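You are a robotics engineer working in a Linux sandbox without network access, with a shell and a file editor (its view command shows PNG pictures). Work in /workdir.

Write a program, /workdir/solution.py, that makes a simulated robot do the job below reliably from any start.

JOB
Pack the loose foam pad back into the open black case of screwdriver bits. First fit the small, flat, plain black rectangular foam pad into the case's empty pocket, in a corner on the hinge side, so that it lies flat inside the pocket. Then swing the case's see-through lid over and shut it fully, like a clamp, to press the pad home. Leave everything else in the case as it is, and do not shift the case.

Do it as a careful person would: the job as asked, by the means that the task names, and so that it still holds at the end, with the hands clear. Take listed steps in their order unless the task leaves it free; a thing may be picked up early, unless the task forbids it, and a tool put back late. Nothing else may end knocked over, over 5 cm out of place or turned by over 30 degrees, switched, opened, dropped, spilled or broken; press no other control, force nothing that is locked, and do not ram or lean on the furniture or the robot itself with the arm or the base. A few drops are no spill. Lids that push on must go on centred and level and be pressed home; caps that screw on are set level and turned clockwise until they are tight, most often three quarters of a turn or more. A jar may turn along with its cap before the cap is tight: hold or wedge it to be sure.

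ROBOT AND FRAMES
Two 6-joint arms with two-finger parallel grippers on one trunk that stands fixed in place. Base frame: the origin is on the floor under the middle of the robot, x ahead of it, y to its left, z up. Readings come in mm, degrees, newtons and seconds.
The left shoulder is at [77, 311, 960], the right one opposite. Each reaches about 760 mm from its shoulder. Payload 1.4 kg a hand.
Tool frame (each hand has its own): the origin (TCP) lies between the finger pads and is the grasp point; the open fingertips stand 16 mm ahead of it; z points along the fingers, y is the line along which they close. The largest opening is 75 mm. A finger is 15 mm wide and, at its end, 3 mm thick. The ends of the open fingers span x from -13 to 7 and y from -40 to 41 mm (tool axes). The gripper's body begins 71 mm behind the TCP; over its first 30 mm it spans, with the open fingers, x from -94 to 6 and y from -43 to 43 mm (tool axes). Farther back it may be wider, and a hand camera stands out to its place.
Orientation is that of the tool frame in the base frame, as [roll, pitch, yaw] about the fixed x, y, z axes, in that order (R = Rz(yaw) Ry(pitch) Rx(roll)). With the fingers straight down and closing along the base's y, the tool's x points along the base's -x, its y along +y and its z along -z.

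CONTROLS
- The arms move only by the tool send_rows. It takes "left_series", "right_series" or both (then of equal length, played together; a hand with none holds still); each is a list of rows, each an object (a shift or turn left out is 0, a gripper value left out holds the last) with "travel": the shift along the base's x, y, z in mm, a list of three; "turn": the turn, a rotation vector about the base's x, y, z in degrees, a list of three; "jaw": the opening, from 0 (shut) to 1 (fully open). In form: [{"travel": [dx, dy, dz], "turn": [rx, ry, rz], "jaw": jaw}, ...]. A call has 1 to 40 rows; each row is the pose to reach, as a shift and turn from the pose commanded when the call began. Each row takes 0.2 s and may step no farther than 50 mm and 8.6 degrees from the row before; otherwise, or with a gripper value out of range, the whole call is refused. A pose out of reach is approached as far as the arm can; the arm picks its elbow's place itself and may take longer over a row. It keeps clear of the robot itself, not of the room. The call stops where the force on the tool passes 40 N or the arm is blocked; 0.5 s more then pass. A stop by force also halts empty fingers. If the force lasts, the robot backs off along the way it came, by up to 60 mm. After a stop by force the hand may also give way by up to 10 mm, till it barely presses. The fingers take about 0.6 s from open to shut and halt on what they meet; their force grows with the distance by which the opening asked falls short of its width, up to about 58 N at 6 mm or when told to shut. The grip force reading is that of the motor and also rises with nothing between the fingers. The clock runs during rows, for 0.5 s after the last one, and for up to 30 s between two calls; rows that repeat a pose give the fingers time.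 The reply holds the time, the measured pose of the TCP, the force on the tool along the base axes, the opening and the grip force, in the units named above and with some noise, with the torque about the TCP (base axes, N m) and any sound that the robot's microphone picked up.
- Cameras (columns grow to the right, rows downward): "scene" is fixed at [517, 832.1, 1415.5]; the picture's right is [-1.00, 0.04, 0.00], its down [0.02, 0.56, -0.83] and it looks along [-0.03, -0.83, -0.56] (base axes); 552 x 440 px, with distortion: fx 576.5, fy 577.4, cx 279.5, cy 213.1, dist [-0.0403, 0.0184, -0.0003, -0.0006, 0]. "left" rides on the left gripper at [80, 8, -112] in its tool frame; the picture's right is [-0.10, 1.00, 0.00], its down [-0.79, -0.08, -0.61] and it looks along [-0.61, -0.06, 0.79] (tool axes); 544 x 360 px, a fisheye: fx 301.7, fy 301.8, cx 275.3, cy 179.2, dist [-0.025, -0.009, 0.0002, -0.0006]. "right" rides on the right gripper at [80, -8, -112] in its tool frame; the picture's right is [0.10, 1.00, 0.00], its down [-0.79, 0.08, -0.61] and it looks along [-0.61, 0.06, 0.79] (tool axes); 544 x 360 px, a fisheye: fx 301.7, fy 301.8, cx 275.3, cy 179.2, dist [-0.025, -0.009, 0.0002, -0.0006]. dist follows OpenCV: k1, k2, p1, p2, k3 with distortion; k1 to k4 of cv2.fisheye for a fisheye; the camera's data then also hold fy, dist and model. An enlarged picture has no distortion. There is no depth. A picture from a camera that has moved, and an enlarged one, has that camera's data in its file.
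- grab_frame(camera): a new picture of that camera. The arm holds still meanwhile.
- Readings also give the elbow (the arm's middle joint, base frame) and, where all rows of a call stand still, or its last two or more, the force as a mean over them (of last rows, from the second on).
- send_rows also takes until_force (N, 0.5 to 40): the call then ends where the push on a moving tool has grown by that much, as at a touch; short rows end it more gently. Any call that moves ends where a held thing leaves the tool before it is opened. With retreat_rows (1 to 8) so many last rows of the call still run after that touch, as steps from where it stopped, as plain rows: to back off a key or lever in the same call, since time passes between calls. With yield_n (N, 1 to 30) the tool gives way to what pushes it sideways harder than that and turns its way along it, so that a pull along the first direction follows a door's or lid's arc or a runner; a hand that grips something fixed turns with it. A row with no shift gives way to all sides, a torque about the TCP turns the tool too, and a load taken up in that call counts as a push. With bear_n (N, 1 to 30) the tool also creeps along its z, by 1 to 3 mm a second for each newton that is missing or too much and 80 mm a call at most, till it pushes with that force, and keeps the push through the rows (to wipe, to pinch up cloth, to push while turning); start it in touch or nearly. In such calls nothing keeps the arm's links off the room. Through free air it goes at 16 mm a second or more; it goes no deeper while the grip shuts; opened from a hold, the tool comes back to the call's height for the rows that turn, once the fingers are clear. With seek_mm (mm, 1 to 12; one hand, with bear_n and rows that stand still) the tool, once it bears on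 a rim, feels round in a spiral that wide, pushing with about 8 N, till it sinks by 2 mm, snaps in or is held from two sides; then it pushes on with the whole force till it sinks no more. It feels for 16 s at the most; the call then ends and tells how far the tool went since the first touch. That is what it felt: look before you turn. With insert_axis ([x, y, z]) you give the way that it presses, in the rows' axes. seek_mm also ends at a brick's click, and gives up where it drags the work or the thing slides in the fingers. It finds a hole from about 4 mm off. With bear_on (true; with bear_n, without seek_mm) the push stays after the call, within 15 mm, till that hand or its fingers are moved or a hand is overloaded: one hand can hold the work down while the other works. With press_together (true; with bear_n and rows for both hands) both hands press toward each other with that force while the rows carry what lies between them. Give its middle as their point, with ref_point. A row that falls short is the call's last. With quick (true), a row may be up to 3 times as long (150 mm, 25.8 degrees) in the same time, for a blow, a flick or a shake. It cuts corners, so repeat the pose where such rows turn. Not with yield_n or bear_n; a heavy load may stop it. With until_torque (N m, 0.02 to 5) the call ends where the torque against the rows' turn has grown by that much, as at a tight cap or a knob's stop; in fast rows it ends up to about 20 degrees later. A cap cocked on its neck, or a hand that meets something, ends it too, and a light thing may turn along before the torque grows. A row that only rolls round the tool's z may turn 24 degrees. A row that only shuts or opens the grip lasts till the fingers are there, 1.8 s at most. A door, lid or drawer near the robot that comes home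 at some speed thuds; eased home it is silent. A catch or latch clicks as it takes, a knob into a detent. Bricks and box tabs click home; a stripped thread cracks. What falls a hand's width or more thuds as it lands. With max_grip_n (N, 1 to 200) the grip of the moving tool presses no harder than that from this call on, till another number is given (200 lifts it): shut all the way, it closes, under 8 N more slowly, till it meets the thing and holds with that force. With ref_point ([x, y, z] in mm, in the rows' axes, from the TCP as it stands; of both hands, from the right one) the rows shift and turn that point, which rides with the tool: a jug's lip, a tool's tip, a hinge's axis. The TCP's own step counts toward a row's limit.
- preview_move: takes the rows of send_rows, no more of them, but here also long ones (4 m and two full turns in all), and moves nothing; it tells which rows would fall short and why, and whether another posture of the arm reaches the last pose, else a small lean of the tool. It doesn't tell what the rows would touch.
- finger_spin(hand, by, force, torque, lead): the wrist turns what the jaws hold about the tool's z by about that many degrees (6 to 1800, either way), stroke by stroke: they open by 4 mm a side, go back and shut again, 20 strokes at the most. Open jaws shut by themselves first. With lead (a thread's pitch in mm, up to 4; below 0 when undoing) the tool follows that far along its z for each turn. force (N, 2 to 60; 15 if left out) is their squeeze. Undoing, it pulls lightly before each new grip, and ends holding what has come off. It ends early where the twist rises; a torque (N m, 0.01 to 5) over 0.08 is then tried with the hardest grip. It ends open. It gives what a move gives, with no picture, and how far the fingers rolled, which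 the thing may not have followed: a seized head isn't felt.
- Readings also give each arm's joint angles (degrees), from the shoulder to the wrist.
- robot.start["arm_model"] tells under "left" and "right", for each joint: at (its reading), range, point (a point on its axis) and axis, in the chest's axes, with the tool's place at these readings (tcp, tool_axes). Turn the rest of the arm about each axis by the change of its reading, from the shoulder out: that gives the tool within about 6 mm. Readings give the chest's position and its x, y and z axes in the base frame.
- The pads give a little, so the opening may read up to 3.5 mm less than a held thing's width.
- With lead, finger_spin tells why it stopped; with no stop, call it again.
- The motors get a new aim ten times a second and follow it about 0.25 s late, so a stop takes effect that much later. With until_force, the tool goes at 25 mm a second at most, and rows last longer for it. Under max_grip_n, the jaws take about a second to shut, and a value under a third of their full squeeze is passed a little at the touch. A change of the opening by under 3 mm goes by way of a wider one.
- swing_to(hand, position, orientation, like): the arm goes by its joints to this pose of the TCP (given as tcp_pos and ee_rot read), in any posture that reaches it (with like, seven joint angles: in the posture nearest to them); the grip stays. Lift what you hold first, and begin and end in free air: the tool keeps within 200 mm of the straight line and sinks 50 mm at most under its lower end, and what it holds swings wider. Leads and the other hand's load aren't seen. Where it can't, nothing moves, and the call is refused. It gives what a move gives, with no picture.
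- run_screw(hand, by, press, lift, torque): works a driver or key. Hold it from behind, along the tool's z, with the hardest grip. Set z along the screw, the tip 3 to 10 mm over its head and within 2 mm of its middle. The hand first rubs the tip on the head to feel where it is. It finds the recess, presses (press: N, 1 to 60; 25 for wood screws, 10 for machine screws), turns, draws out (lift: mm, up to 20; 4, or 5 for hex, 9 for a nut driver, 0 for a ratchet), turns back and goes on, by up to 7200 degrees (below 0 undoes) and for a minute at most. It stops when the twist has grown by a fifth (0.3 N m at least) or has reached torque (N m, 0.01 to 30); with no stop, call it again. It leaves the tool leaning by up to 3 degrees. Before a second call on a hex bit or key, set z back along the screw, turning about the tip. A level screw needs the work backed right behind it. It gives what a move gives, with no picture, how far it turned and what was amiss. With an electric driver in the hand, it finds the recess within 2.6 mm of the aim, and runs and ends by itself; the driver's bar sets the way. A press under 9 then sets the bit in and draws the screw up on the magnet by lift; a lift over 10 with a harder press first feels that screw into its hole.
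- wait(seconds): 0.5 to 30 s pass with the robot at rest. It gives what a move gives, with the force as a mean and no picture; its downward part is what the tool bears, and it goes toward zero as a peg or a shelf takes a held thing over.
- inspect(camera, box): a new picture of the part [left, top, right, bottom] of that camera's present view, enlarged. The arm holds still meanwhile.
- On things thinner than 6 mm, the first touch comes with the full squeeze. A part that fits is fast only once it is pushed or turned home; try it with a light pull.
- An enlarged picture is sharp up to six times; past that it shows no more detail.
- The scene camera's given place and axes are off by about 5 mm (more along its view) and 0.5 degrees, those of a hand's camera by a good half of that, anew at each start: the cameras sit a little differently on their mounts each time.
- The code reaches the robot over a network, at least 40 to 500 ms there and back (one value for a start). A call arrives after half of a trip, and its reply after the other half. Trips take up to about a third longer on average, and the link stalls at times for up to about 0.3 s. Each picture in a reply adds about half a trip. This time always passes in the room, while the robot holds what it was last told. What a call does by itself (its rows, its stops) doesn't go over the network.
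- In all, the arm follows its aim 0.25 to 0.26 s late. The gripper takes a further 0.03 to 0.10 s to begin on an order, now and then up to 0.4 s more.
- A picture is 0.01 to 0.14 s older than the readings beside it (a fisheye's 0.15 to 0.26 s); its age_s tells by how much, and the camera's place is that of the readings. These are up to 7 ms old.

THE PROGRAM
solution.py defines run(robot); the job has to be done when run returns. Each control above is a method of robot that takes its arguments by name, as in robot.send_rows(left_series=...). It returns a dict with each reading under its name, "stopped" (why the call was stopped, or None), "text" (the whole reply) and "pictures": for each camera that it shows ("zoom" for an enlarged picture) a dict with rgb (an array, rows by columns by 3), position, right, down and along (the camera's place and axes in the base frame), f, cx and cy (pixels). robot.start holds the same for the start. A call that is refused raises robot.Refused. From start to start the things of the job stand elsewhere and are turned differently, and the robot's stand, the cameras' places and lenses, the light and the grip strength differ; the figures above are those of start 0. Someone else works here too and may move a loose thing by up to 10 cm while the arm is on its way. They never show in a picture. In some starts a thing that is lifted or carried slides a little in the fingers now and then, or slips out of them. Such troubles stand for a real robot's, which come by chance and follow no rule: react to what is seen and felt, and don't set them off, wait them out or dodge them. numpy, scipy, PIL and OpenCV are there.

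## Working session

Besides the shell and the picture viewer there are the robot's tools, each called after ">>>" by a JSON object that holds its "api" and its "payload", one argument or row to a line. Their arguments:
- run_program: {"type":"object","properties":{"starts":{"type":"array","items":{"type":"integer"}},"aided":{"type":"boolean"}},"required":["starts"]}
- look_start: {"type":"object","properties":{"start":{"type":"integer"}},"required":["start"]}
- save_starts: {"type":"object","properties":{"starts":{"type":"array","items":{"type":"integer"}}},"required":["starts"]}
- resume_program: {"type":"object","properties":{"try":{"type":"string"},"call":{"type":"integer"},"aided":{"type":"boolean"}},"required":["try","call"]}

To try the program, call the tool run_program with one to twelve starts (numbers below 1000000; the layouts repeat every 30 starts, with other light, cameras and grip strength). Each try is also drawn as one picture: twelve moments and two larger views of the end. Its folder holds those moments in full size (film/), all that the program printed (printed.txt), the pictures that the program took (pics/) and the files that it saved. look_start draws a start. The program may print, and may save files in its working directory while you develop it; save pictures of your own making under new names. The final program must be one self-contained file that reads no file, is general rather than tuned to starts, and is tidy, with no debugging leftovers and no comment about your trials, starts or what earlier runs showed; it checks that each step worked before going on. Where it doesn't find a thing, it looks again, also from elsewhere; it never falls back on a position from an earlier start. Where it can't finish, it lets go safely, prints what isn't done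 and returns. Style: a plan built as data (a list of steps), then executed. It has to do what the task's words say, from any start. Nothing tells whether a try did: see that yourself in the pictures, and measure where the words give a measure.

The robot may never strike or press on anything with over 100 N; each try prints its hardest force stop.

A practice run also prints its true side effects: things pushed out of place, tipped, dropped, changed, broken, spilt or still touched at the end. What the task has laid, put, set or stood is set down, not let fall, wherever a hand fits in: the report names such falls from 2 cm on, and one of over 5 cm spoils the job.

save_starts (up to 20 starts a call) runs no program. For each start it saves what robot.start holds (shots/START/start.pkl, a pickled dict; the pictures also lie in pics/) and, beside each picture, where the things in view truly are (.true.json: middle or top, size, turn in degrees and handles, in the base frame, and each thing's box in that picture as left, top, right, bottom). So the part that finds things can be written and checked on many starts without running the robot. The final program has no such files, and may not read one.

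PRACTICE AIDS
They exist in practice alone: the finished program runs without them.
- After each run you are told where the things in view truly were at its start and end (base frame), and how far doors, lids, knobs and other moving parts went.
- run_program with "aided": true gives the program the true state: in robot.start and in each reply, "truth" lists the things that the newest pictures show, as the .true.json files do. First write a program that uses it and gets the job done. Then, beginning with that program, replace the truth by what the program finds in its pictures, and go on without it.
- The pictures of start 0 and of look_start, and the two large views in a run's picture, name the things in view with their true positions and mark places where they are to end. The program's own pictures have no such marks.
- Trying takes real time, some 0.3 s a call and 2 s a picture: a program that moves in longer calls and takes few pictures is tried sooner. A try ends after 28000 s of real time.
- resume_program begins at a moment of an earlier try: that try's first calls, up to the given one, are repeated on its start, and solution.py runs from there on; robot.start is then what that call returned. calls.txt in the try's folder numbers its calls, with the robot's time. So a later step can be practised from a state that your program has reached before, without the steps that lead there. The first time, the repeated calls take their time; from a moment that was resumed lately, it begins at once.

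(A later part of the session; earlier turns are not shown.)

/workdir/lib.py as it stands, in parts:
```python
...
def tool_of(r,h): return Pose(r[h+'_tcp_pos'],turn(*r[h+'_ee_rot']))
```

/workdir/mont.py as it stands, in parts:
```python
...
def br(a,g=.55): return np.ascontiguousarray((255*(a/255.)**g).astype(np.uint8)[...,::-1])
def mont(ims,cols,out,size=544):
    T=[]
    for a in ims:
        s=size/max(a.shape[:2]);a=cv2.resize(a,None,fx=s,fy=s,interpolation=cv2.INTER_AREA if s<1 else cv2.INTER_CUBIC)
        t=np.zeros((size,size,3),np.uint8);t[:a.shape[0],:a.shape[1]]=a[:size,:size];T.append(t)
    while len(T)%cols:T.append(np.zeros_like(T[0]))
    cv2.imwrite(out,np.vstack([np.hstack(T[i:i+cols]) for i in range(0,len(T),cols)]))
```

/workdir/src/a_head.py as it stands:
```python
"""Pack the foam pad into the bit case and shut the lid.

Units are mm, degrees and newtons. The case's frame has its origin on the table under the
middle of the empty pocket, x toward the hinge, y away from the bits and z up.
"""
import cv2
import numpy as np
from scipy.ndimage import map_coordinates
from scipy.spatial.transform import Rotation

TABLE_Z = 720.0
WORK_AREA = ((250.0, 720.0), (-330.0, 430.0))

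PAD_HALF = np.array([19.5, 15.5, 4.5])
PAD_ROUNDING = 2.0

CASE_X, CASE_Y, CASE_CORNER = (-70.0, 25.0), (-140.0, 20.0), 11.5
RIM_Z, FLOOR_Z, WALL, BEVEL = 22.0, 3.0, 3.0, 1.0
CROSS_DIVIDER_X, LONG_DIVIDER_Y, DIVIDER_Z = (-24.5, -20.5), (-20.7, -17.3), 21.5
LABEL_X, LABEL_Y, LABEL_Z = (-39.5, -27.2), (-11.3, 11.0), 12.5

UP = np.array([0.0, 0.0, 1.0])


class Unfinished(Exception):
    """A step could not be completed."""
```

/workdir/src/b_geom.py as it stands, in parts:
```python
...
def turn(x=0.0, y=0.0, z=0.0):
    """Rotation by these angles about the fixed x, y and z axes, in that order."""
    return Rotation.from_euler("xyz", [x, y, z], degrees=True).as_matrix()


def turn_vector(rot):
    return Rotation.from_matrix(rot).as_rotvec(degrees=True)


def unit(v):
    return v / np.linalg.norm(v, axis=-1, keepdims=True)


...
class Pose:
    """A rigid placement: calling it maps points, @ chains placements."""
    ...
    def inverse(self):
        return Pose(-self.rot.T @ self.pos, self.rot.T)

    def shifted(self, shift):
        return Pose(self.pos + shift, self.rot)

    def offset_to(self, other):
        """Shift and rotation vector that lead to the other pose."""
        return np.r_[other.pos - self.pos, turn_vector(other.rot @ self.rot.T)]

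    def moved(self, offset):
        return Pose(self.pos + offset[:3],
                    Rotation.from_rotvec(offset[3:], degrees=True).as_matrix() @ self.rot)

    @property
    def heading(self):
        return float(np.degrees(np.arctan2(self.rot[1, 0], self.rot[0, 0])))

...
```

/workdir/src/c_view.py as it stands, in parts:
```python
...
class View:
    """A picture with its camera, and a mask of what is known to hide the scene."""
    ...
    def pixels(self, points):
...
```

```bash
cd /workdir && for f in lib.py mont.py kin.py dev.py t9.py; do echo "=== $f"; cat $f; done; cat shots/0/pics/000_scene.true.json | head -c 3500
```

```text
=== lib.py
import glob,pickle,json,os,sys
exec(''.join(open(f).read() for f in sorted(glob.glob('/workdir/src/*.py'))))
from mont import *
np.set_printoptions(precision=2,suppress=True,linewidth=200)
def draw(view,items,g=.6,reach=1.):
    a=br(view.rgb,g);a[view.clear==0]=a[view.clear==0]*np.array([1,.85,.85])
    for outline,pose in items:
        P,A,F,S=find_edges(view,outline(pose.inverse()(view.camera.pos)),pose,reach)
        for u,f,s in zip(view.pixels(P),F,S):
            cv2.circle(a,tuple(int(x) for x in u*16),16,(0,0,255) if np.isnan(f) else (0,255,0) if abs(f)<2*s+.15 else (0,200,255),-1,cv2.LINE_AA,4)
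    return a
def tool_of(r,h): return Pose(r[h+'_tcp_pos'],turn(*r[h+'_ee_rot']))
=== mont.py
import cv2,numpy as np
def br(a,g=.55): return np.ascontiguousarray((255*(a/255.)**g).astype(np.uint8)[...,::-1])
def mont(ims,cols,out,size=544):
    T=[]
    for a in ims:
        s=size/max(a.shape[:2]);a=cv2.resize(a,None,fx=s,fy=s,interpolation=cv2.INTER_AREA if s<1 else cv2.INTER_CUBIC)
        t=np.zeros((size,size,3),np.uint8);t[:a.shape[0],:a.shape[1]]=a[:size,:size];T.append(t)
    while len(T)%cols:T.append(np.zeros_like(T[0]))
    cv2.imwrite(out,np.vstack([np.hstack(T[i:i+cols]) for i in range(0,len(T),cols)]))
=== kin.py
import numpy as np
from scipy.spatial.transform import Rotation as Rot
class Kin:
    def __init__(s,start,h):
        m=start['arm_model'][h]; idx=[i for i in range(7) if np.linalg.norm(m['axis'][i])>0]
        s.idx=idx
        s.at=np.array(m['at'])[idx]; s.lim=np.array(m['range'])[idx]
        c=np.array(start['chest position'])
        s.pt=np.array(m['point'])[idx]+c; s.ax=np.array(m['axis'])[idx]; s.ax/=np.linalg.norm(s.ax,axis=1)[:,None]
        s.tcp=np.array(m['tcp'])+c; s.R0=Rot.from_matrix(np.array(m['tool_axes']).T).as_matrix()
    def fk(s,q,full=False):
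        R=np.eye(3);t=np.zeros(3);P=[];A=[]
        for i in range(6):
            P.append(R@s.pt[i]+t);A.append(R@s.ax[i])
            Ri=Rot.from_rotvec(s.ax[i]*np.radians(q[i]-s.at[i])).as_matrix()
            t=t+R@(s.pt[i]-Ri@s.pt[i]);R=R@Ri
        p=R@s.tcp+t;Rt=R@s.R0
        if full: return p,Rt,np.array(P),np.array(A)
        return p,Rt
    def jac(s,q):
        p,R,P,A=s.fk(q,True)
        return p,R,np.vstack([np.cross(A,p-P).T,A.T])
    def ik(s,p,R,q0=None,it=60):
        q=np.array(s.at if q0 is None else q0,float)
        W=np.array([1,1,1,200,200,200.])
        for _ in range(it):
            pc,Rc,J=s.jac(q)
            e=np.r_[p-pc,Rot.from_matrix(R@Rc.T).as_rotvec()]*W
            if np.abs(e).max()<.05: break
            J=J*W[:,None]
            dq=np.degrees(np.linalg.solve(J.T@J+25*np.eye(6),J.T@e))
            dq*=min(1,15/np.abs(dq).max())
            q=np.clip(q+dq,s.lim[:,0],s.lim[:,1])
        return q,np.linalg.norm(e)
=== dev.py
import numpy as np, pickle
from scipy.spatial.transform import Rotation as Rot
def R_of(rpy): return Rot.from_euler('xyz',rpy,degrees=True).as_matrix()
VERB=[0]
DOWN=np.diag([-1.,1,-1])
def Rz(a): return Rot.from_euler('z',a,degrees=True).as_matrix()
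def Ry(a): return Rot.from_euler('y',a,degrees=True).as_matrix()
def Rx(a): return Rot.from_euler('x',a,degrees=True).as_matrix()
class Arm:
    def __init__(s,robot,h):
        s.r=robot;s.h=h;s.last=robot.start
        s.p=np.array(s.last[h+'_tcp_pos']);s.R=R_of(s.last[h+'_ee_rot'])
    def pos(s): return np.array(s.last[s.h+'_tcp_pos'])
    def rot(s): return R_of(s.last[s.h+'_ee_rot'])
    def go(s,p=None,R=None,jaw=None,step=35,astep=7,hold=0,**kw):
        p=s.p if p is None else np.array(p,float);R=s.R if R is None else R
        d=p-s.p;w=Rot.from_matrix(R@s.R.T).as_rotvec(degrees=True)
        n=int(max(1,np.ceil(np.linalg.norm(d)/step),np.ceil(np.linalg.norm(w)/astep)))
        rows=[dict(travel=list(map(float,d*(i+1)/n)),turn=list(map(float,w*(i+1)/n))) for i in range(n)]
        rows+=[dict(rows[-1]) for _ in range(hold)]
        if jaw is not None:
            for r in rows:r['jaw']=jaw
        s.last=s.r.send_rows(**{s.h+'_series':rows},**kw)
        s.p=p;s.R=R
        e=Rot.from_matrix(s.rot()@R.T).as_rotvec(degrees=True)
        if VERB[0]: print(s.h,'go',np.round(p,1),'err',np.round(s.pos()-p,1),np.round(e,1),'F',s.last[s.h+'_contact_force'],'gap',s.last[s.h+'_finger_gap'],s.last[s.h+'_finger_force'],'stop',s.last['stopped'],list(s.last['pictures']))
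        return s.last
def truth(rep,name):
    for t in rep['truth']:
        if t['name']==name: return t
from kin import Kin
import cv2
def rpy(R): return [float(v) for v in Rot.from_matrix(R).as_euler('xyz',degrees=True)]
def cam_in_tool(start,h):
    c=start['pictures'][h];R=R_of(start[h+'_ee_rot']);p=np.array(start[h+'_tcp_pos'])
    return R.T@(c['position']-p), R.T@np.array([c['right'],c['down'],c['along']]).T
def project(c,P):
    P=np.atleast_2d(P);A=np.array([c['right'],c['down'],c['along']]);X=(P-c['position'])@A.T
    K=np.array([[c['f'],0,c['cx']],[0,c.get('fy',c['f']),c['cy']],[0,0,1.]])
    if c.get('model')=='fisheye': return cv2.fisheye.projectPoints(X[None],np.zeros(3),np.zeros(3),K,np.array(c['dist']))[0][0]
    return cv2.projectPoints(X,np.zeros(3),np.zeros(3),K,np.array(c.get('dist',np.zeros(5))))[0][:,0]
def gripper_pts():
    P=[[x,y,16] for x in(-13,7) for y in(-41,0,41)]+[[x,y,z] for x in(-94,-45,6) for y in(-50,0,50) for z in(-71,-101)]+[[80+x,y,-112+z] for x in(-25,25) for y in(-30,30) for z in(-25,25)]
    P+=[[-50,y,-30] for y in(-45,0,45)]
    return np.array(P,float)
def view_pose(start,h,target,az,el,dist,zmin=765,pivot_x=None):
    """tool pose with the camera at az/el from the target"""
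    K=Kin(start,h);tc,Rc=cam_in_tool(start,h);best=None
    u=np.array([np.cos(np.radians(el))*np.cos(np.radians(az)),np.cos(np.radians(el))*np.sin(np.radians(az)),np.sin(np.radians(el))])
    C=target+u*dist
    for up in (15,5):
      for roll in range(0,360,15):
        a=-u;r=np.cross(a,[0.01,0,1]);r/=np.linalg.norm(r);A=np.array([r,np.cross(a,r),a]).T@Rz(roll)@Rx(-up)
        R=A@Rc.T;p=C-R@tc
        G=p+gripper_pts()@R.T
        if G[:,2].min()<zmin or R[2,2]>-0.3: continue
        if pivot_x and np.any((G[:,2]<845)&(G[:,0]>pivot_x-15+(G[:,2]-742)*.66)): continue
        q,e=K.ik(p,R)
        m=np.minimum(q-K.lim[:,0],K.lim[:,1]-q).min()
        if e<.5 and m>4:
            sc=min(m,20)-R[2,2]*20
            if best is None or sc>best[0]: best=(sc,p,R,q)
    return best
def zoom(robot,h,P,half):
    g=robot.grab_frame(camera=h)['pictures'][h]
    u,v=project(g,P)[0];H,W=g['rgb'].shape[:2]
    u=np.clip(u,half,W-half);v=np.clip(v,half,H-half)
    r=robot.inspect(camera=h,box=[int(u-half),int(v-half),int(u+half),int(v+half)])
    return g,r['pictures']['zoom']
=== t9.py
from lib import *
import time
log=pickle.load(open('runs/009_start11/log.pkl','rb'))
pose=Pose([542,-40,720]);ims=[];first=True
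for tag,p,r,z in log:
    if z is None: continue
    v=View(z);t=time.time()
    if first:
        pose,sh=fit_pose([v],case_details,pose,[10,10,6,3,3,3],[10,8,6,4,3,2,1.5,1],(-20,0,20));first=False
    pose,sh=fit_pose([v],case_details,pose,[3,3,3,2,2,2],[3,2,1.5,1,.7,.7],(-20,0,20))
    print(tag,pose([0,0,22])-[542,-40,742],turn_vector(pose.rot),'%.2f'%sh,'%.2f'%(time.time()-t),np.delete(r['right_joint angles'],2))
    ims.append(draw(v,[(case_details,pose)]))
mont([ims[0],ims[-1]],2,'pics/a.png',800)
{"time_s": 0.0, "things": [{"name": "foam pad", "centre": [560.0, 192.0, 724.0], "size": [31.0, 39.0, 9.0], "yaw": -134.0, "tilt": 0, "foot_top_z": [720.0, 729.0], "box": [220, 339, 250, 365]}, {"name": "bit case pocket", "top": [592.0, -40.0, 723.0], "size": [30.0, 38.0], "yaw": -90.0}, {"name": "bit case lid", "centre": [657.0, -100.0, 778.0], "handles": [[678.0, -100.0, 819.0]], "moves": "turns", "axis": [0.0, 1.0, 0.0], "pivot": [619.0, -100.0, 742.0], "now": 123.8, "shut_open": [0.0, 180.0], "box": [168, 182, 212, 260]}, {"name": "blue brush", "centre": [420.0, 563.0, 723.0], "size": [149.0, 15.0, 6.0], "yaw": -82.0, "tilt": 0, "foot_top_z": [720.0, 726.0]}, {"name": "plastic spudger", "centre": [460.0, 560.0, 722.0], "size": [150.0, 6.0, 4.0], "yaw": -94.0, "tilt": 0, "foot_top_z": [720.0, 724.0]}, {"name": "alcohol pad", "centre": [540.0, 550.0, 734.0], "size": [64.0, 64.0, 28.0], "yaw": -90.0, "tilt": 0, "foot_top_z": [720.0, 748.0]}, {"name": "microfibre cloth", "centre": [474.0, 748.0, 721.0], "corners": [[551.0, 679.0, 721.0], [540.0, 826.0, 721.0], [392.0, 818.0, 721.0], [404.0, 671.0, 722.0]], "top_z": 722.0}, {"name": "small opening pick", "centre": [540.0, -39.0, 733.0], "size": [20.0, 24.0, 2.0], "yaw": -90.0, "tilt": 0, "foot_top_z": [732.0, 734.0], "box":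 [243, 253, 255, 259]}, {"name": "bit magnetiser", "centre": [547.0, -40.0, 727.0], "size": [31.0, 39.0, 9.0], "yaw": -90.0, "tilt": 0, "foot_top_z": [723.0, 732.0], "box": [235, 252, 256, 259]}, {"name": "bit case", "centre": [571.0, -110.0, 731.0], "size": [179.0, 99.0, 22.0], "yaw": -90.0, "tilt": 0, "foot_top_z": [720.0, 742.0], "box": [207, 211, 259, 269]}, {"name": "power adapter", "centre": [675.0, -100.0, 749.0], "size": [36.0, 110.0, 50.0], "yaw": 0.0, "tilt": 0, "foot_top_z": [724.0, 774.0], "box": [168, 208, 191, 258]}]}
```

View /workdir/start0/pics/000_scene.png

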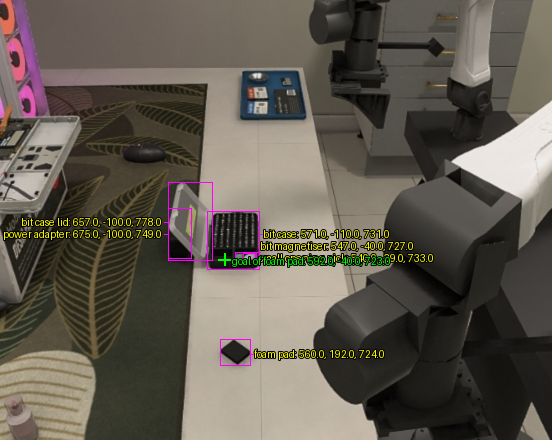

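```bash
cd /workdir && ls runs runs/*/ | head -120; cat > t10.py <<'E'
from lib import *
log=pickle.load(open('runs/006_start1/log.pkl','rb'))
ims=[]
for e in log:
    print(e[0], e[1]['right_tcp_pos'], e[1]['right_ee_rot'],e[1]['right_finger_gap'])
    ims+= [br(e[2]['rgb']),br(e[3]['rgb'])]
mont(ims,4,'pics/a.png',460)
E
python t10.py
```

```text
runs:
003_start1
004_start3
005_start1
006_start1
007_start3
008_start0
008_start19
009_start11

runs/003_start1/:
calls.txt
film
film.png
log.pkl
pics
printed.txt
solution.py

runs/004_start3/:
calls.txt
film
film.png
log.pkl
pics
printed.txt
solution.py

runs/005_start1/:
calls.txt
film
film.png
log.pkl
pics
printed.txt
solution.py

runs/006_start1/:
calls.txt
film
film.png
log.pkl
pics
printed.txt
solution.py

runs/007_start3/:
calls.txt
film
film.png
log.pkl
pics
printed.txt
solution.py

runs/008_start0/:
calls.txt
film
film.png
log.pkl
pics
printed.txt
solution.py

runs/008_start19/:
calls.txt
film
film.png
log.pkl
pics
printed.txt
solution.py

runs/009_start11/:
calls.txt
film
film.png
log.pkl
pics
printed.txt
solution.py
creep [534.6, -41.4, 776.8] [-179.8, 26.8, 179.9] 75.1
creep [534.9, -41.5, 776.7] [-179.8, 26.8, 179.9] 75.1
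creep [535.9, -41.6, 776.5] [-179.9, 26.9, 179.8] 75.1
creep [532.4, -43.2, 780.9] [-179.1, 25.7, -179.8] 75.1
creep [533.3, -42.9, 782.2] [-179.2, 25.9, -179.9] 75.1
creep [534.7, -42.2, 784.9] [-179.4, 26.2, -179.9] 75.1
pad [489.5, 38.9, 802.0] [-179.2, 27.5, -117.2] 75.1
pad [489.5, 39.2, 766.3] [-179.3, 27.4, -117.2] 75.1
tips [489.4, 39.2, 766.2] [-179.3, 27.4, -117.2] 75.1
scene [489.4, 39.2, 766.2] [-179.3, 27.4, -117.2] 75.1
tips [489.3, 39.2, 765.8] [-179.3, 27.3, -117.2] 34.4
scene [489.3, 39.2, 765.8] [-179.3, 27.3, -117.2] 34.4
tips [489.1, 39.1, 765.5] [-179.3, 27.3, -117.1] 2.4
scene [489.1, 39.1, 765.5] [-179.3, 27.3, -117.1] 2.4
```

View /workdir/pics/a.png

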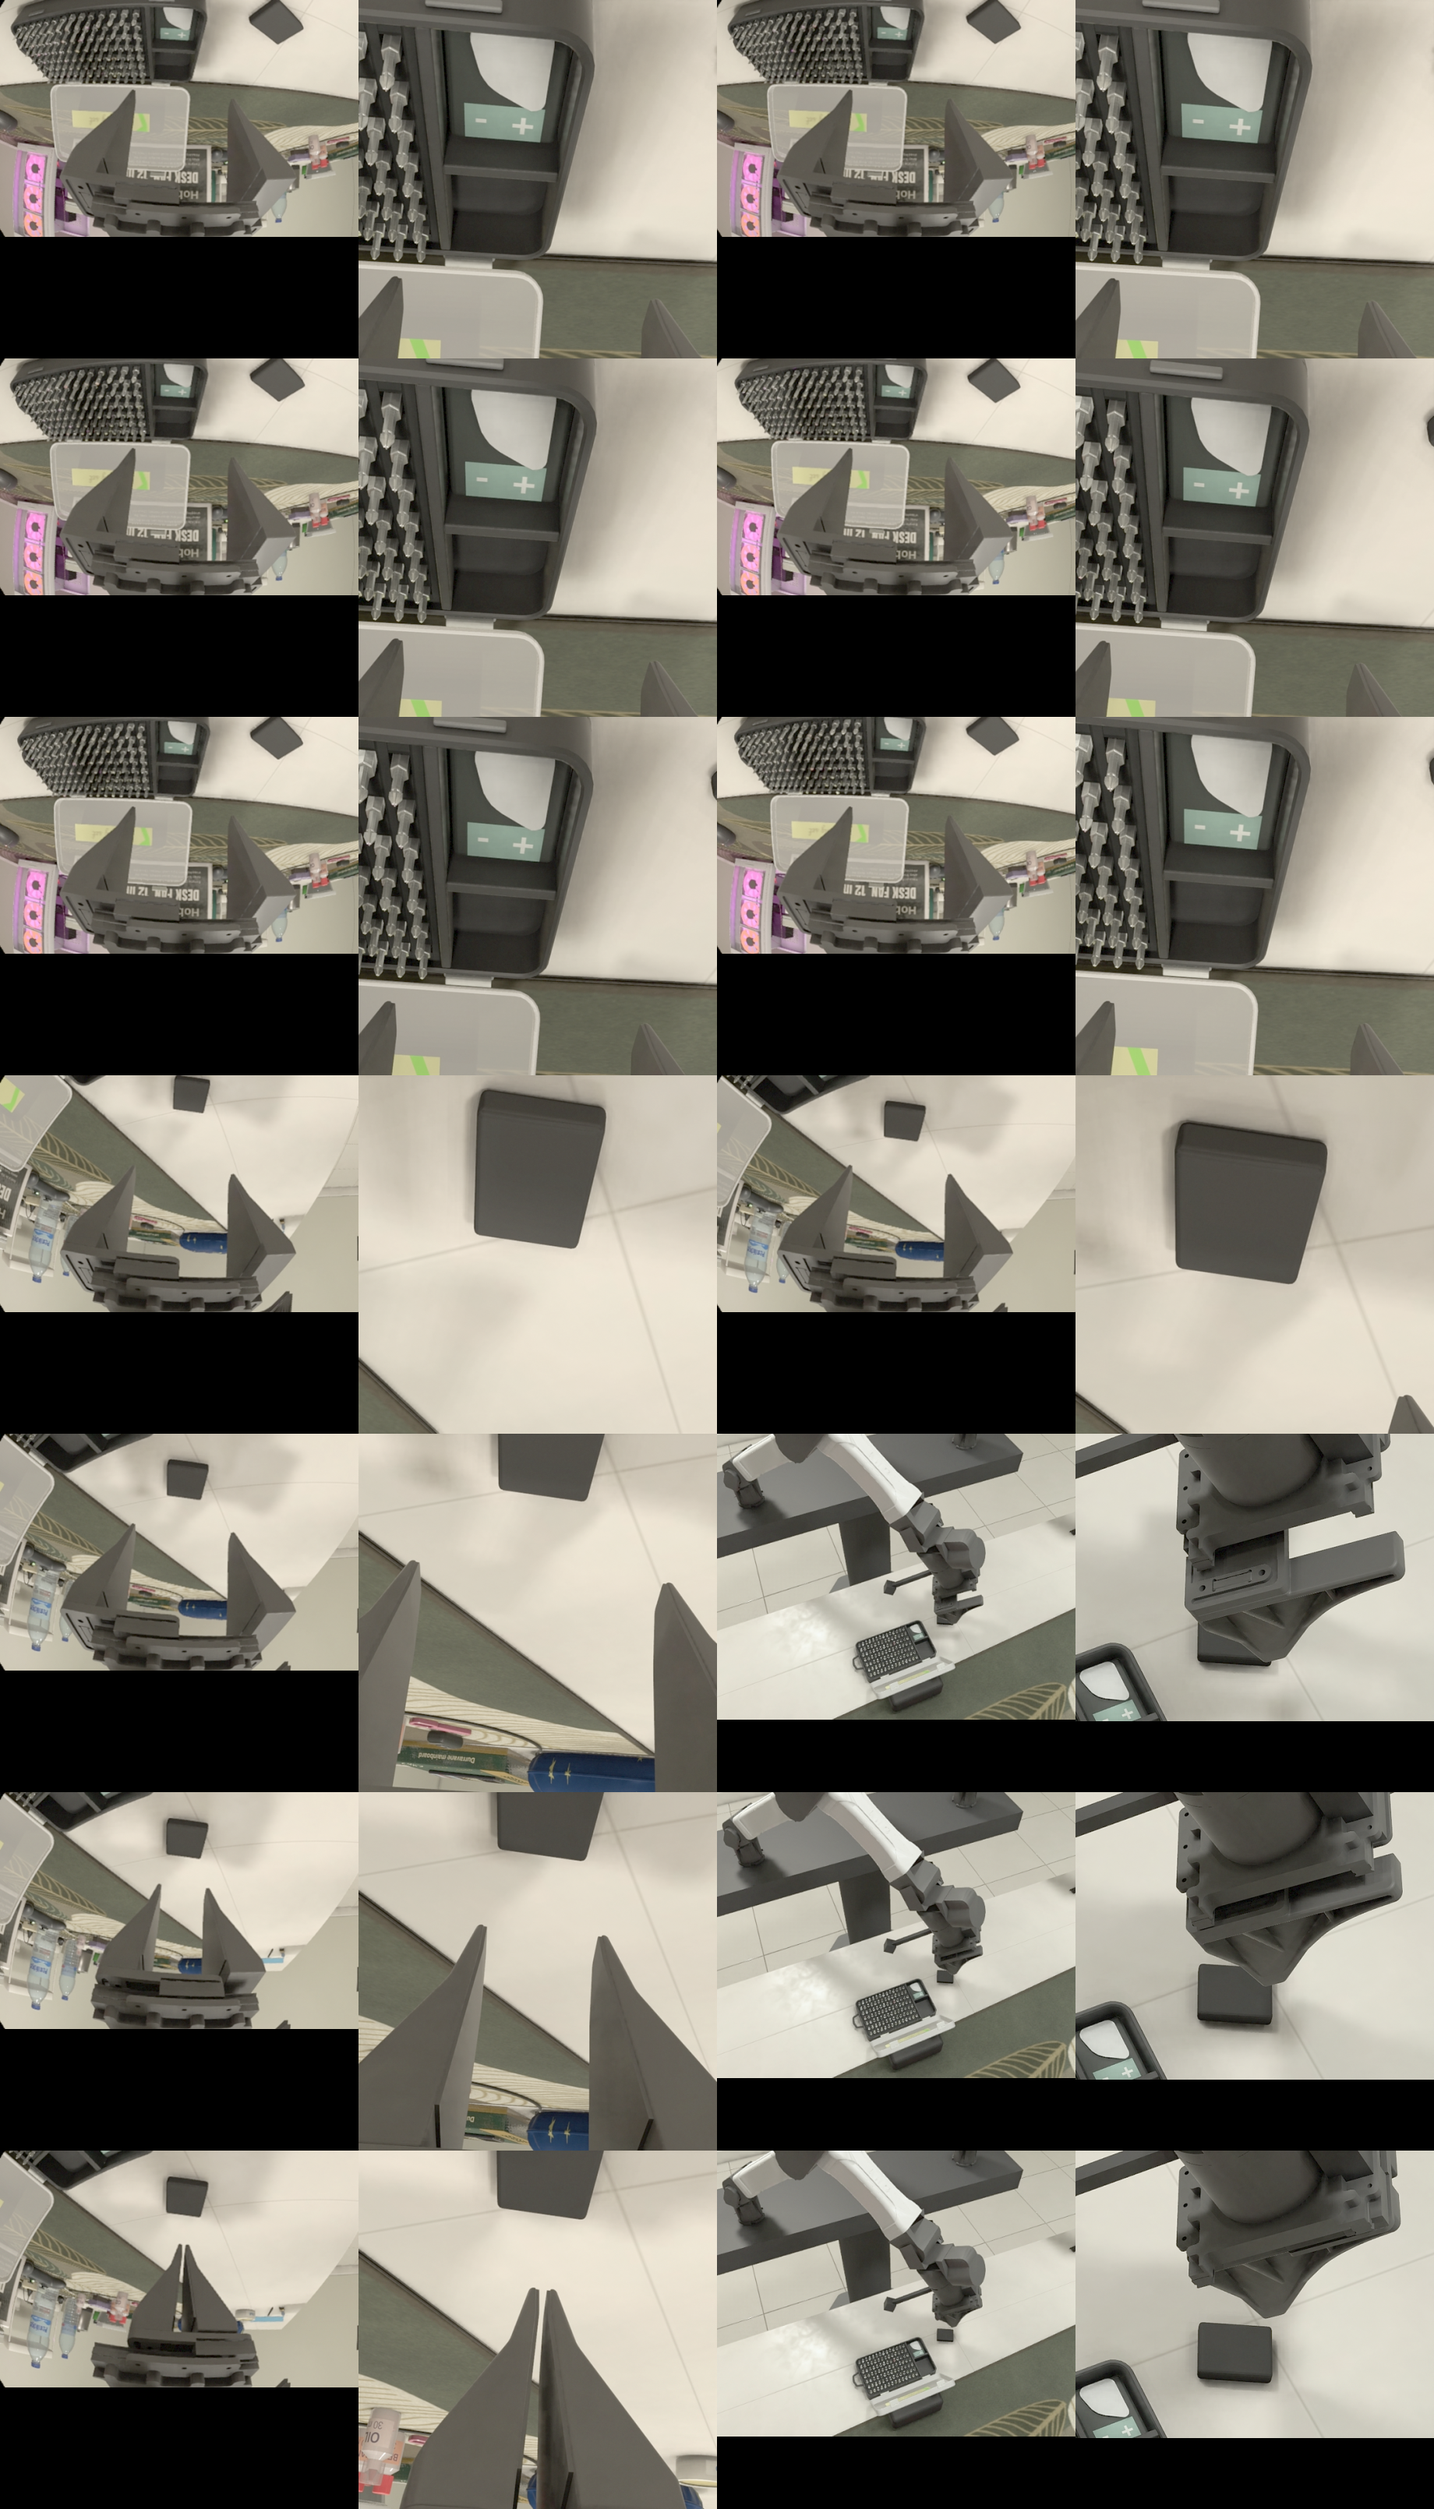

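```bash
cd /workdir && cat > t10.py <<'E'
from lib import *
log=pickle.load(open('runs/006_start1/log.pkl','rb'))
ims=[]
for e in log:
    if e[0]!='tips': continue
    v=View(e[3]);T=tool_of(e[1],'right');g=e[1]['right_finger_gap']
    print(g,v.focal,(T.inverse()@v.camera).pos)
    a=cv2.resize(br(v.rgb,.5),None,fx=1.5,fy=1.5,interpolation=cv2.INTER_CUBIC)
    for s in(-1,1):
        for P in ([[7,0,16],[7,3,16],[-5,3,16],[-5,0,16],[7,0,16],[7,0,-30]],[[7,3,16],[7,7,0]],[[-5,0,16],[-32,0,-14]]):
            P=np.array(P,float);P[:,1]=s*(P[:,1]+g/2)
            u=(v.pixels(T(P))+.5)*1.5-.5
            cv2.polylines(a,[(u*16).astype(np.int32)],False,(0,0,255),1,cv2.LINE_AA,4)
    ims.append(a)
mont(ims,2,'pics/a.png',816)
E
python t10.py
```

```text
75.1 747.0 [  80.32   -8.27 -111.37]
34.4 747.0 [  80.39   -8.31 -111.17]
2.4 747.0 [  80.06   -8.32 -111.34]
```

View /workdir/pics/a.png

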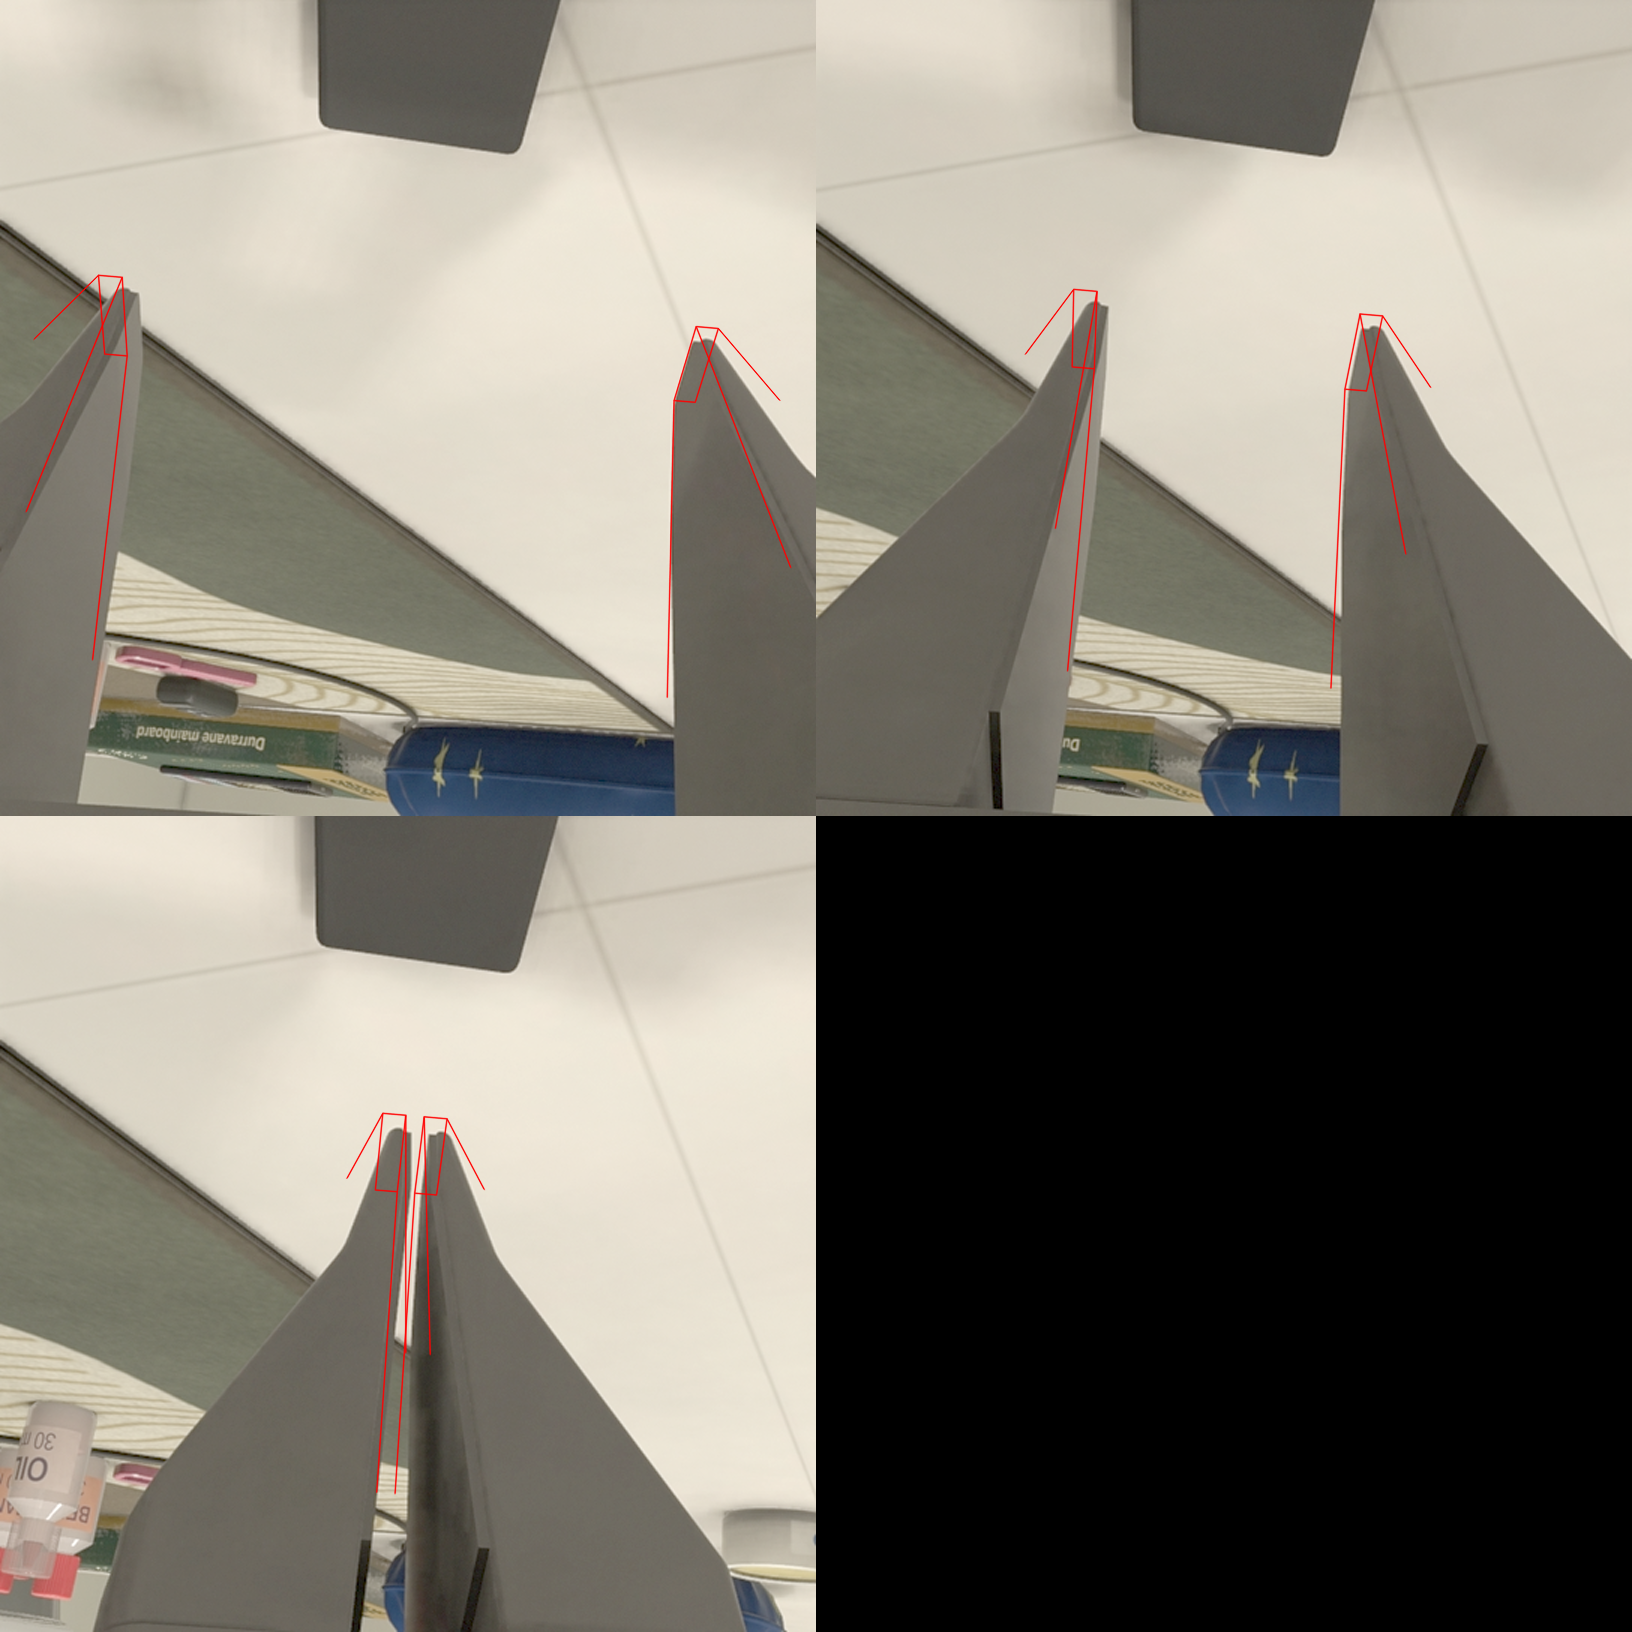

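```bash
cd /workdir && python - <<'E'
import re
s=open('src/b_geom.py').read()
s=s.replace('''    return Rotation.from_matrix(rot).as_rotvec(degrees=True)
''','''    return Rotation.from_matrix(rot).as_rotvec(degrees=True)


def turn_by(vector):
    return cv2.Rodrigues(np.radians(vector))[0]
''')
s=s.replace('''        return Pose(self.pos + offset[:3],
                    Rotation.from_rotvec(offset[3:], degrees=True).as_matrix() @ self.rot)
''','''        return Pose(self.pos + offset[:3], turn_by(offset[3:]) @ self.rot)

    def way_to(self, other, stride, swing=6.0):
        """Evenly spaced poses on the straight way to the other pose, that one included."""
        offset = self.offset_to(other)
        count = int(max(np.linalg.norm(offset[:3]) / stride, np.linalg.norm(offset[3:]) / swing)) + 1
        return [self.moved(offset * (k + 1) / count) for k in range(count)]
''')
open('src/b_geom.py','w').write(s)
E
cat > src/g_arm.py <<'E'
# ---------------------------------------------------------------- arms

def pointing(heading, lean):
    """Fingers down, tipped toward the heading by the lean, and closing across the heading."""
    return turn(z=heading) @ turn(y=-lean) @ np.diag([-1.0, 1.0, -1.0])


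class Chain:
    """The kinematics of one arm."""

    def __init__(self, start, side):
        model = start["arm_model"][side]
        self.used = np.linalg.norm(model["axis"], axis=1) > 0
        self.home, self.limits, self.points, axes = (
            np.array(model[key], float)[self.used] for key in ("at", "range", "point", "axis"))
        self.axes = unit(axes)
        self.points += start["chest position"]
        self.tool = Pose(np.add(model["tcp"], start["chest position"]),
                         Rotation.from_matrix(np.transpose(model["tool_axes"])).as_matrix())

    def links(self, joints):
        """The tool's pose, and each joint's point and axis."""
        link, points, axes = Pose(), [], []
        for point, axis, angle in zip(self.points, self.axes, joints - self.home):
            points.append(link(point))
            axes.append(link.rot @ axis)
            rot = turn_by(axis * angle)
            link = link @ Pose(point - rot @ point, rot)
        return link @ self.tool, np.array(points), np.array(axes)

    def solve(self, target, joints=None, margin=0.5):
        """Joint angles for the pose that keep this far from their limits, or None."""
        joints = self.home if joints is None else joints
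        weights = np.array([1, 1, 1, 3, 3, 3])
        for _ in range(40):
            tool, points, axes = self.links(joints)
            error = tool.offset_to(target) * weights
            if np.abs(error).max() < 0.01:
                return joints
            jac = np.hstack([np.radians(np.cross(axes, tool.pos - points)), axes]) * weights
            step = np.linalg.solve(jac @ jac.T + 0.005 * np.eye(len(joints)), jac @ error)
            joints = np.clip(joints + step * min(1, 20 / np.abs(step).max()),
                             self.limits[:, 0] + margin, self.limits[:, 1] - margin)
        return None


class Arm:
    """Moves one arm, leading each joint by the angle that its friction holds it back."""

    def __init__(self, robot, side):
        self.robot, self.side = robot, side
        self.chain = Chain(robot.start, side)
        self.reply = robot.start
        self.mount = self.pose.inverse() @ View(robot.start["pictures"][side]).camera
        self.drag = np.array(JOINT_DRAG)
        self.sense = np.zeros(len(self.drag))

    def read(self, name):
        return np.array(self.reply[f"{self.side}_{name}"], float)

    @property
    def pose(self):
        return Pose(self.read("tcp_pos"), turn(*self.read("ee_rot")))

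    @property
    def joints(self):
        return self.chain.solve(self.pose, self.read("joint angles")[self.chain.used], -5)

    @property
    def gap(self):
        return float(self.read("finger_gap"))

    def send(self, rows, **options):
        self.reply = self.robot.send_rows(**{f"{self.side}_series": rows}, **options)
        if self.reply["stopped"]:
            self.sense[:] = 0

    def follow(self, poses, gaps=None, **options):
        """Passes through the poses; tells whether it did so without being stopped."""
        joints, sense = self.joints, self.sense.copy()
        aims = [self.chain.links(joints + sense * self.drag)[0]]
        for pose in poses:
            before, joints = joints, self.chain.solve(pose, joints)
            if joints is None:
                raise Unfinished(f"the {self.side} arm cannot reach {np.round(pose.pos)}")
            sense = np.where(np.abs(joints - before) > 0.04, np.sign(joints - before), sense)
            aims.append(self.chain.links(joints + sense * self.drag)[0])
        reversed_, self.sense = sense * self.sense < 0, sense
        for first in range(0, len(poses), MAX_ROWS):
            rows = []
            for k in range(first, min(first + MAX_ROWS, len(poses))):
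                offset = aims[first].offset_to(aims[k + 1]).tolist()
                rows.append({"travel": offset[:3], "turn": offset[3:]})
                if gaps is not None:
                    rows[-1]["jaw"] = float(gaps[k] / MAX_GAP)
            self.send(rows, **options)
            if self.reply["stopped"]:
                return False
        self.short = (joints - self.joints) * sense
        self.reversed = reversed_
        return True

    def move(self, *targets, stride=25.0, **options):
        poses = [self.pose]
        for target in targets:
            poses += poses[-1].way_to(target, stride)
        return self.follow(poses[1:], **options)

    def set_gap(self, gap, **options):
        self.send([{"jaw": float(gap / MAX_GAP)}], **options)


E
sed -i 's/^UP = np.array/MAX_GAP, MAX_ROWS = 75.0, 40\nJOINT_DRAG = (0.22, 0.8, 0.25, 0.38, 0.38, 0.25)\n\nUP = np.array/' src/a_head.py
cat > t11.py <<'E'
from lib import *
import time
st=pickle.load(open('shots/0/start.pkl','rb'))
class R: start=st
A=Arm(R,'right');print(A.chain.limits,A.joints,A.read('joint angles'))
t=time.time()
for px in(492,542,592):
  for py in(-90,-40,10):
    out=[]
    for yc in(-60,-85,-128):
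      for yaw in(-90,-75,90):
        best=None
        for lean in range(-20,50,4):
            for side in(0,15,30,45):
                rot=turn(y=-lean)@turn(x=side)@pointing(yaw,0)
                far=np.sign(rot[0,1])
                tip=np.array([px+105,py+yc,720+78.])
                T=Pose(tip-rot@[0,far*37.5,16],rot)
                q=A.chain.solve(T,None,3)
                if q is not None: best=(lean,side);break
            if best:break
        out.append(best)
    print(px,py,out)
print(time.time()-t)
E
OMP_NUM_THREADS=1 python t11.py
```

```text
[[-148.  173.]
 [ -88.  118.]
 [   2.  175.]
 [ -88.   88.]
 [   2.  178.]
 [-118.  118.]] [27.9  10.33 92.61 76.87 89.64 28.  ] [27.9 10.4  0.  92.6 76.9 89.7 28. ]
492 -90 [(-8, 30), (-4, 15), (-8, 45), (-8, 30), (-4, 15), (-4, 30), (-4, 0), (0, 0), (-4, 15)]
492 -40 [(-12, 45), (-8, 45), (-8, 45), (-12, 45), (-8, 45), (-8, 45), (-8, 30), (-4, 15), (-8, 45)]
492 10 [(-12, 45), (-8, 45), (-4, 45), (-12, 45), (-8, 45), (-8, 45), (-12, 45), (-8, 45), (-8, 45)]
542 -90 [(4, 30), (8, 15), (4, 45), (8, 0), (8, 15), (4, 45), (8, 0), (8, 0), (8, 15)]
542 -40 [(4, 30), (8, 30), (4, 45), (4, 30), (8, 30), (4, 45), (8, 0), (8, 15), (4, 45)]
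542 10 [(4, 45), (8, 45), (8, 45), (4, 45), (8, 30), (8, 45), (4, 30), (8, 30), (4, 45)]
592 -90 [(20, 0), (24, 0), (16, 45), (20, 0), (20, 0), (16, 30), (20, 0), (20, 0), (16, 30)]
592 -40 [(20, 15), (24, 0), (20, 30), (20, 0), (24, 0), (16, 45), (20, 0), (20, 15), (16, 30)]
592 10 [(24, 15), (24, 30), (20, 45), (20, 15), (24, 15), (20, 30), (20, 15), (24, 0), (16, 45)]
62.47811007499695
```

```bash
cd /workdir && cat > solution.py <<'E'
import sys;sys.path.insert(0,'/workdir')
from lib import *
def truth(rep,name):
    for t in rep['truth']:
        if t['name']==name: return t
def run(robot):
    A=Arm(robot,'right')
    case=Pose(np.array(truth(robot.start,'bit case pocket')['top'])-[0,0,3])
    def state(tag):
        r=robot.grab_frame(camera='scene')
        l=truth(r,'bit case lid');p=truth(r,'bit case pocket')
        print(tag,l and (l['now'],l['pivot']),'short',A.short,A.reversed*1,A.read('contact_force'),A.reply['stopped'],[x for x in A.reply['text'].split('\n') if 'sound' in x.lower()])
    hinge=case([27,-70,22])
    def at(phi,lean,e,clear,gap=75):
        c,s=np.cos(np.radians(phi)),np.sin(np.radians(phi))
        C=hinge+97*np.array([-c,0,s])+14*np.array([s,0,c])
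        rot=turn(y=-lean)@pointing(90,0)
        far=np.sign(rot[0,1])
        return Pose(C-rot@[0,far*(gap/2-clear),16-e],rot)
    for lean in range(0,50,2):
        if A.chain.solve(at(124,lean,22,14),None,3) is not None: break
    print('lean',lean)
    A.move(at(124,lean,-40,12).shifted([-30,0,20]),at(124,lean,-20,12),stride=35);state('above')
    A.move(at(124,lean,18,12),stride=10);state('behind')
    robot.inspect(camera='right',box=[120,20,420,320])
    A.move(at(124,lean,18,0),stride=5);state('touch')
    for phi in (118,112,104,96,88,80,70,60):
        A.move(at(phi,lean,18,0),stride=5);state(phi)
        if phi in(104,80,60): robot.inspect(camera='right',box=[120,20,420,320])
E
echo ok
```

```text
ok
```

>>> {"api": "run_program", "payload": {
  "starts": [0],
  "aided": true
}}

```text
start 0: the program ran to its end; ended at 24 s after 26 calls; force stops 0; side effects: none; picture: runs/010_start0/film.png
truly, at the start (base frame, mm): foam pad middle [560.0, 192.0, 724.0], turned -134.0 degrees; bit case pocket top [592.0, -40.0, 723.0], turned -90.0 degrees; bit case lid middle [657.0, -100.0, 778.0], turned to 123.8 degrees (shut 0.0, open 180.0); blue brush middle [420.0, 563.0, 723.0], turned -82.0 degrees; plastic spudger middle [460.0, 560.0, 722.0], turned -94.0 degrees; alcohol pad middle [540.0, 550.0, 734.0], turned -90.0 degrees; microfibre cloth middle [474.0, 748.0, 721.0]; small opening pick middle [540.0, -39.0, 733.0], turned -90.0 degrees; bit magnetiser middle [547.0, -40.0, 727.0], turned -90.0 degrees; bit case middle [571.0, -110.0, 731.0], turned -90.0 degrees; power adapter middle [675.0, -100.0, 749.0], turned 0.0 degrees
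truly, at the end (base frame, mm): foam pad middle [560.0, 192.0, 724.0], turned -134.0 degrees; bit case pocket top [592.0, -40.0, 723.0], turned -90.0 degrees; bit case lid middle [568.0, -100.0, 753.0], turned to -0.0 degrees (shut 0.0, open 180.0); hex bit middle [545.0, -115.0, 737.0], turned -90.0 degrees; star bit middle [545.0, -107.0, 737.0], turned -90.0 degrees; hex bit middle [557.0, -115.0, 737.0], turned -90.0 degrees; hex bit middle [545.0, -123.0, 737.0], turned -90.0 degrees; star bit middle [557.0, -107.0, 737.0], turned -90.0 degrees; hex bit middle [557.0, -123.0, 737.0], turned -90.0 degrees; star bit middle [545.0, -99.0, 737.0], turned -90.0 degrees; hex bit middle [533.0, -115.0, 737.0], turned -90.0 degrees; star bit middle [533.0, -107.0, 737.0], turned -90.0 degrees; star bit middle [557.0, -99.0, 737.0], turned -90.0 degrees; hex bit middle [533.0, -123.0, 737.0], turned -90.0 degrees; hex bit middle [545.0, -131.0, 737.0], turned -90.0 degrees; hex bit middle [557.0, -131.0, 737.0], turned -90.0 degrees
truly, parts that move: bit case lid turns from 0 (shut) to 180 (open) degrees: 123.8 at the start, -0 to 123.8 on the way, -0 at the end; laptop lid turns from 0 (shut) to 130 (open) degrees: -0 at the start, -0 to -0 on the way, -0 at the end
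lean 32
above (123.8, [619.0, -100.0, 742.0]) short [ 0.02  0.4   1.06  0.4   0.09 -0.03] [0 0 0 0 0 0] [-13.6  -6.   -0.3] None []
behind (123.8, [619.0, -100.0, 742.0]) short [ 0.1  -0.77 -1.64 -1.05  0.17  0.02] [0 0 0 0 0 0] [-11.3  -6.2   2.3] None []
touch (122.9, [619.0, -100.0, 742.0]) short [-0.01  0.78  1.45  0.02 -0.26 -0.05] [1 1 1 1 0 1] [ 8.1  3.1 -1.4] None []
118 (116.2, [619.0, -100.0, 742.0]) short [-0.01 -0.35 -0.77 -0.97 -0.28  0.03] [0 0 0 0 1 0] [ 0.9  0.1 -2. ] None []
112 (109.2, [619.0, -100.0, 742.0]) short [ 0.1  -0.6  -0.99 -0.47 -0.07  0.15] [0 0 0 0 0 0] [-7.  -4.2 -0.3] None []
104 (102.7, [619.0, -100.0, 742.0]) short [ 0.15  0.36  0.6   0.29 -0.1   0.  ] [0 0 0 0 0 0] [ 7.8  4.1 -1.3] None []
96 (92.7, [619.0, -100.0, 742.0]) short [ 0.02  0.27  0.54  0.8   0.08 -0.14] [0 0 0 0 0 0] [11.6  4.7 -1.6] None []
88 (84.9, [619.0, -100.0, 742.0]) short [-0.08  0.08  0.04  0.22  0.18  0.04] [0 0 0 0 0 0] [ 9.3  5.1 -1.2] None []
80 (77.6, [619.0, -100.0, 742.0]) short [-0.08 -0.4  -0.57 -0.33  0.07 -0.14] [0 0 0 0 0 0] [ 9.2  4.3 -1.8] None []
70 (68.3, [619.0, -100.0, 742.0]) short [0.05 0.35 0.57 0.45 0.22 0.29] [0 0 0 0 0 0] [ 6.   2.8 -2. ] None []
60 (12.7, [619.0, -100.0, 742.0]) short [-0.04 -0.12 -0.57 -0.63 -0.11  0.01] [0 0 0 0 0 0] [ 4.8  2.9 -2.1] None []
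```

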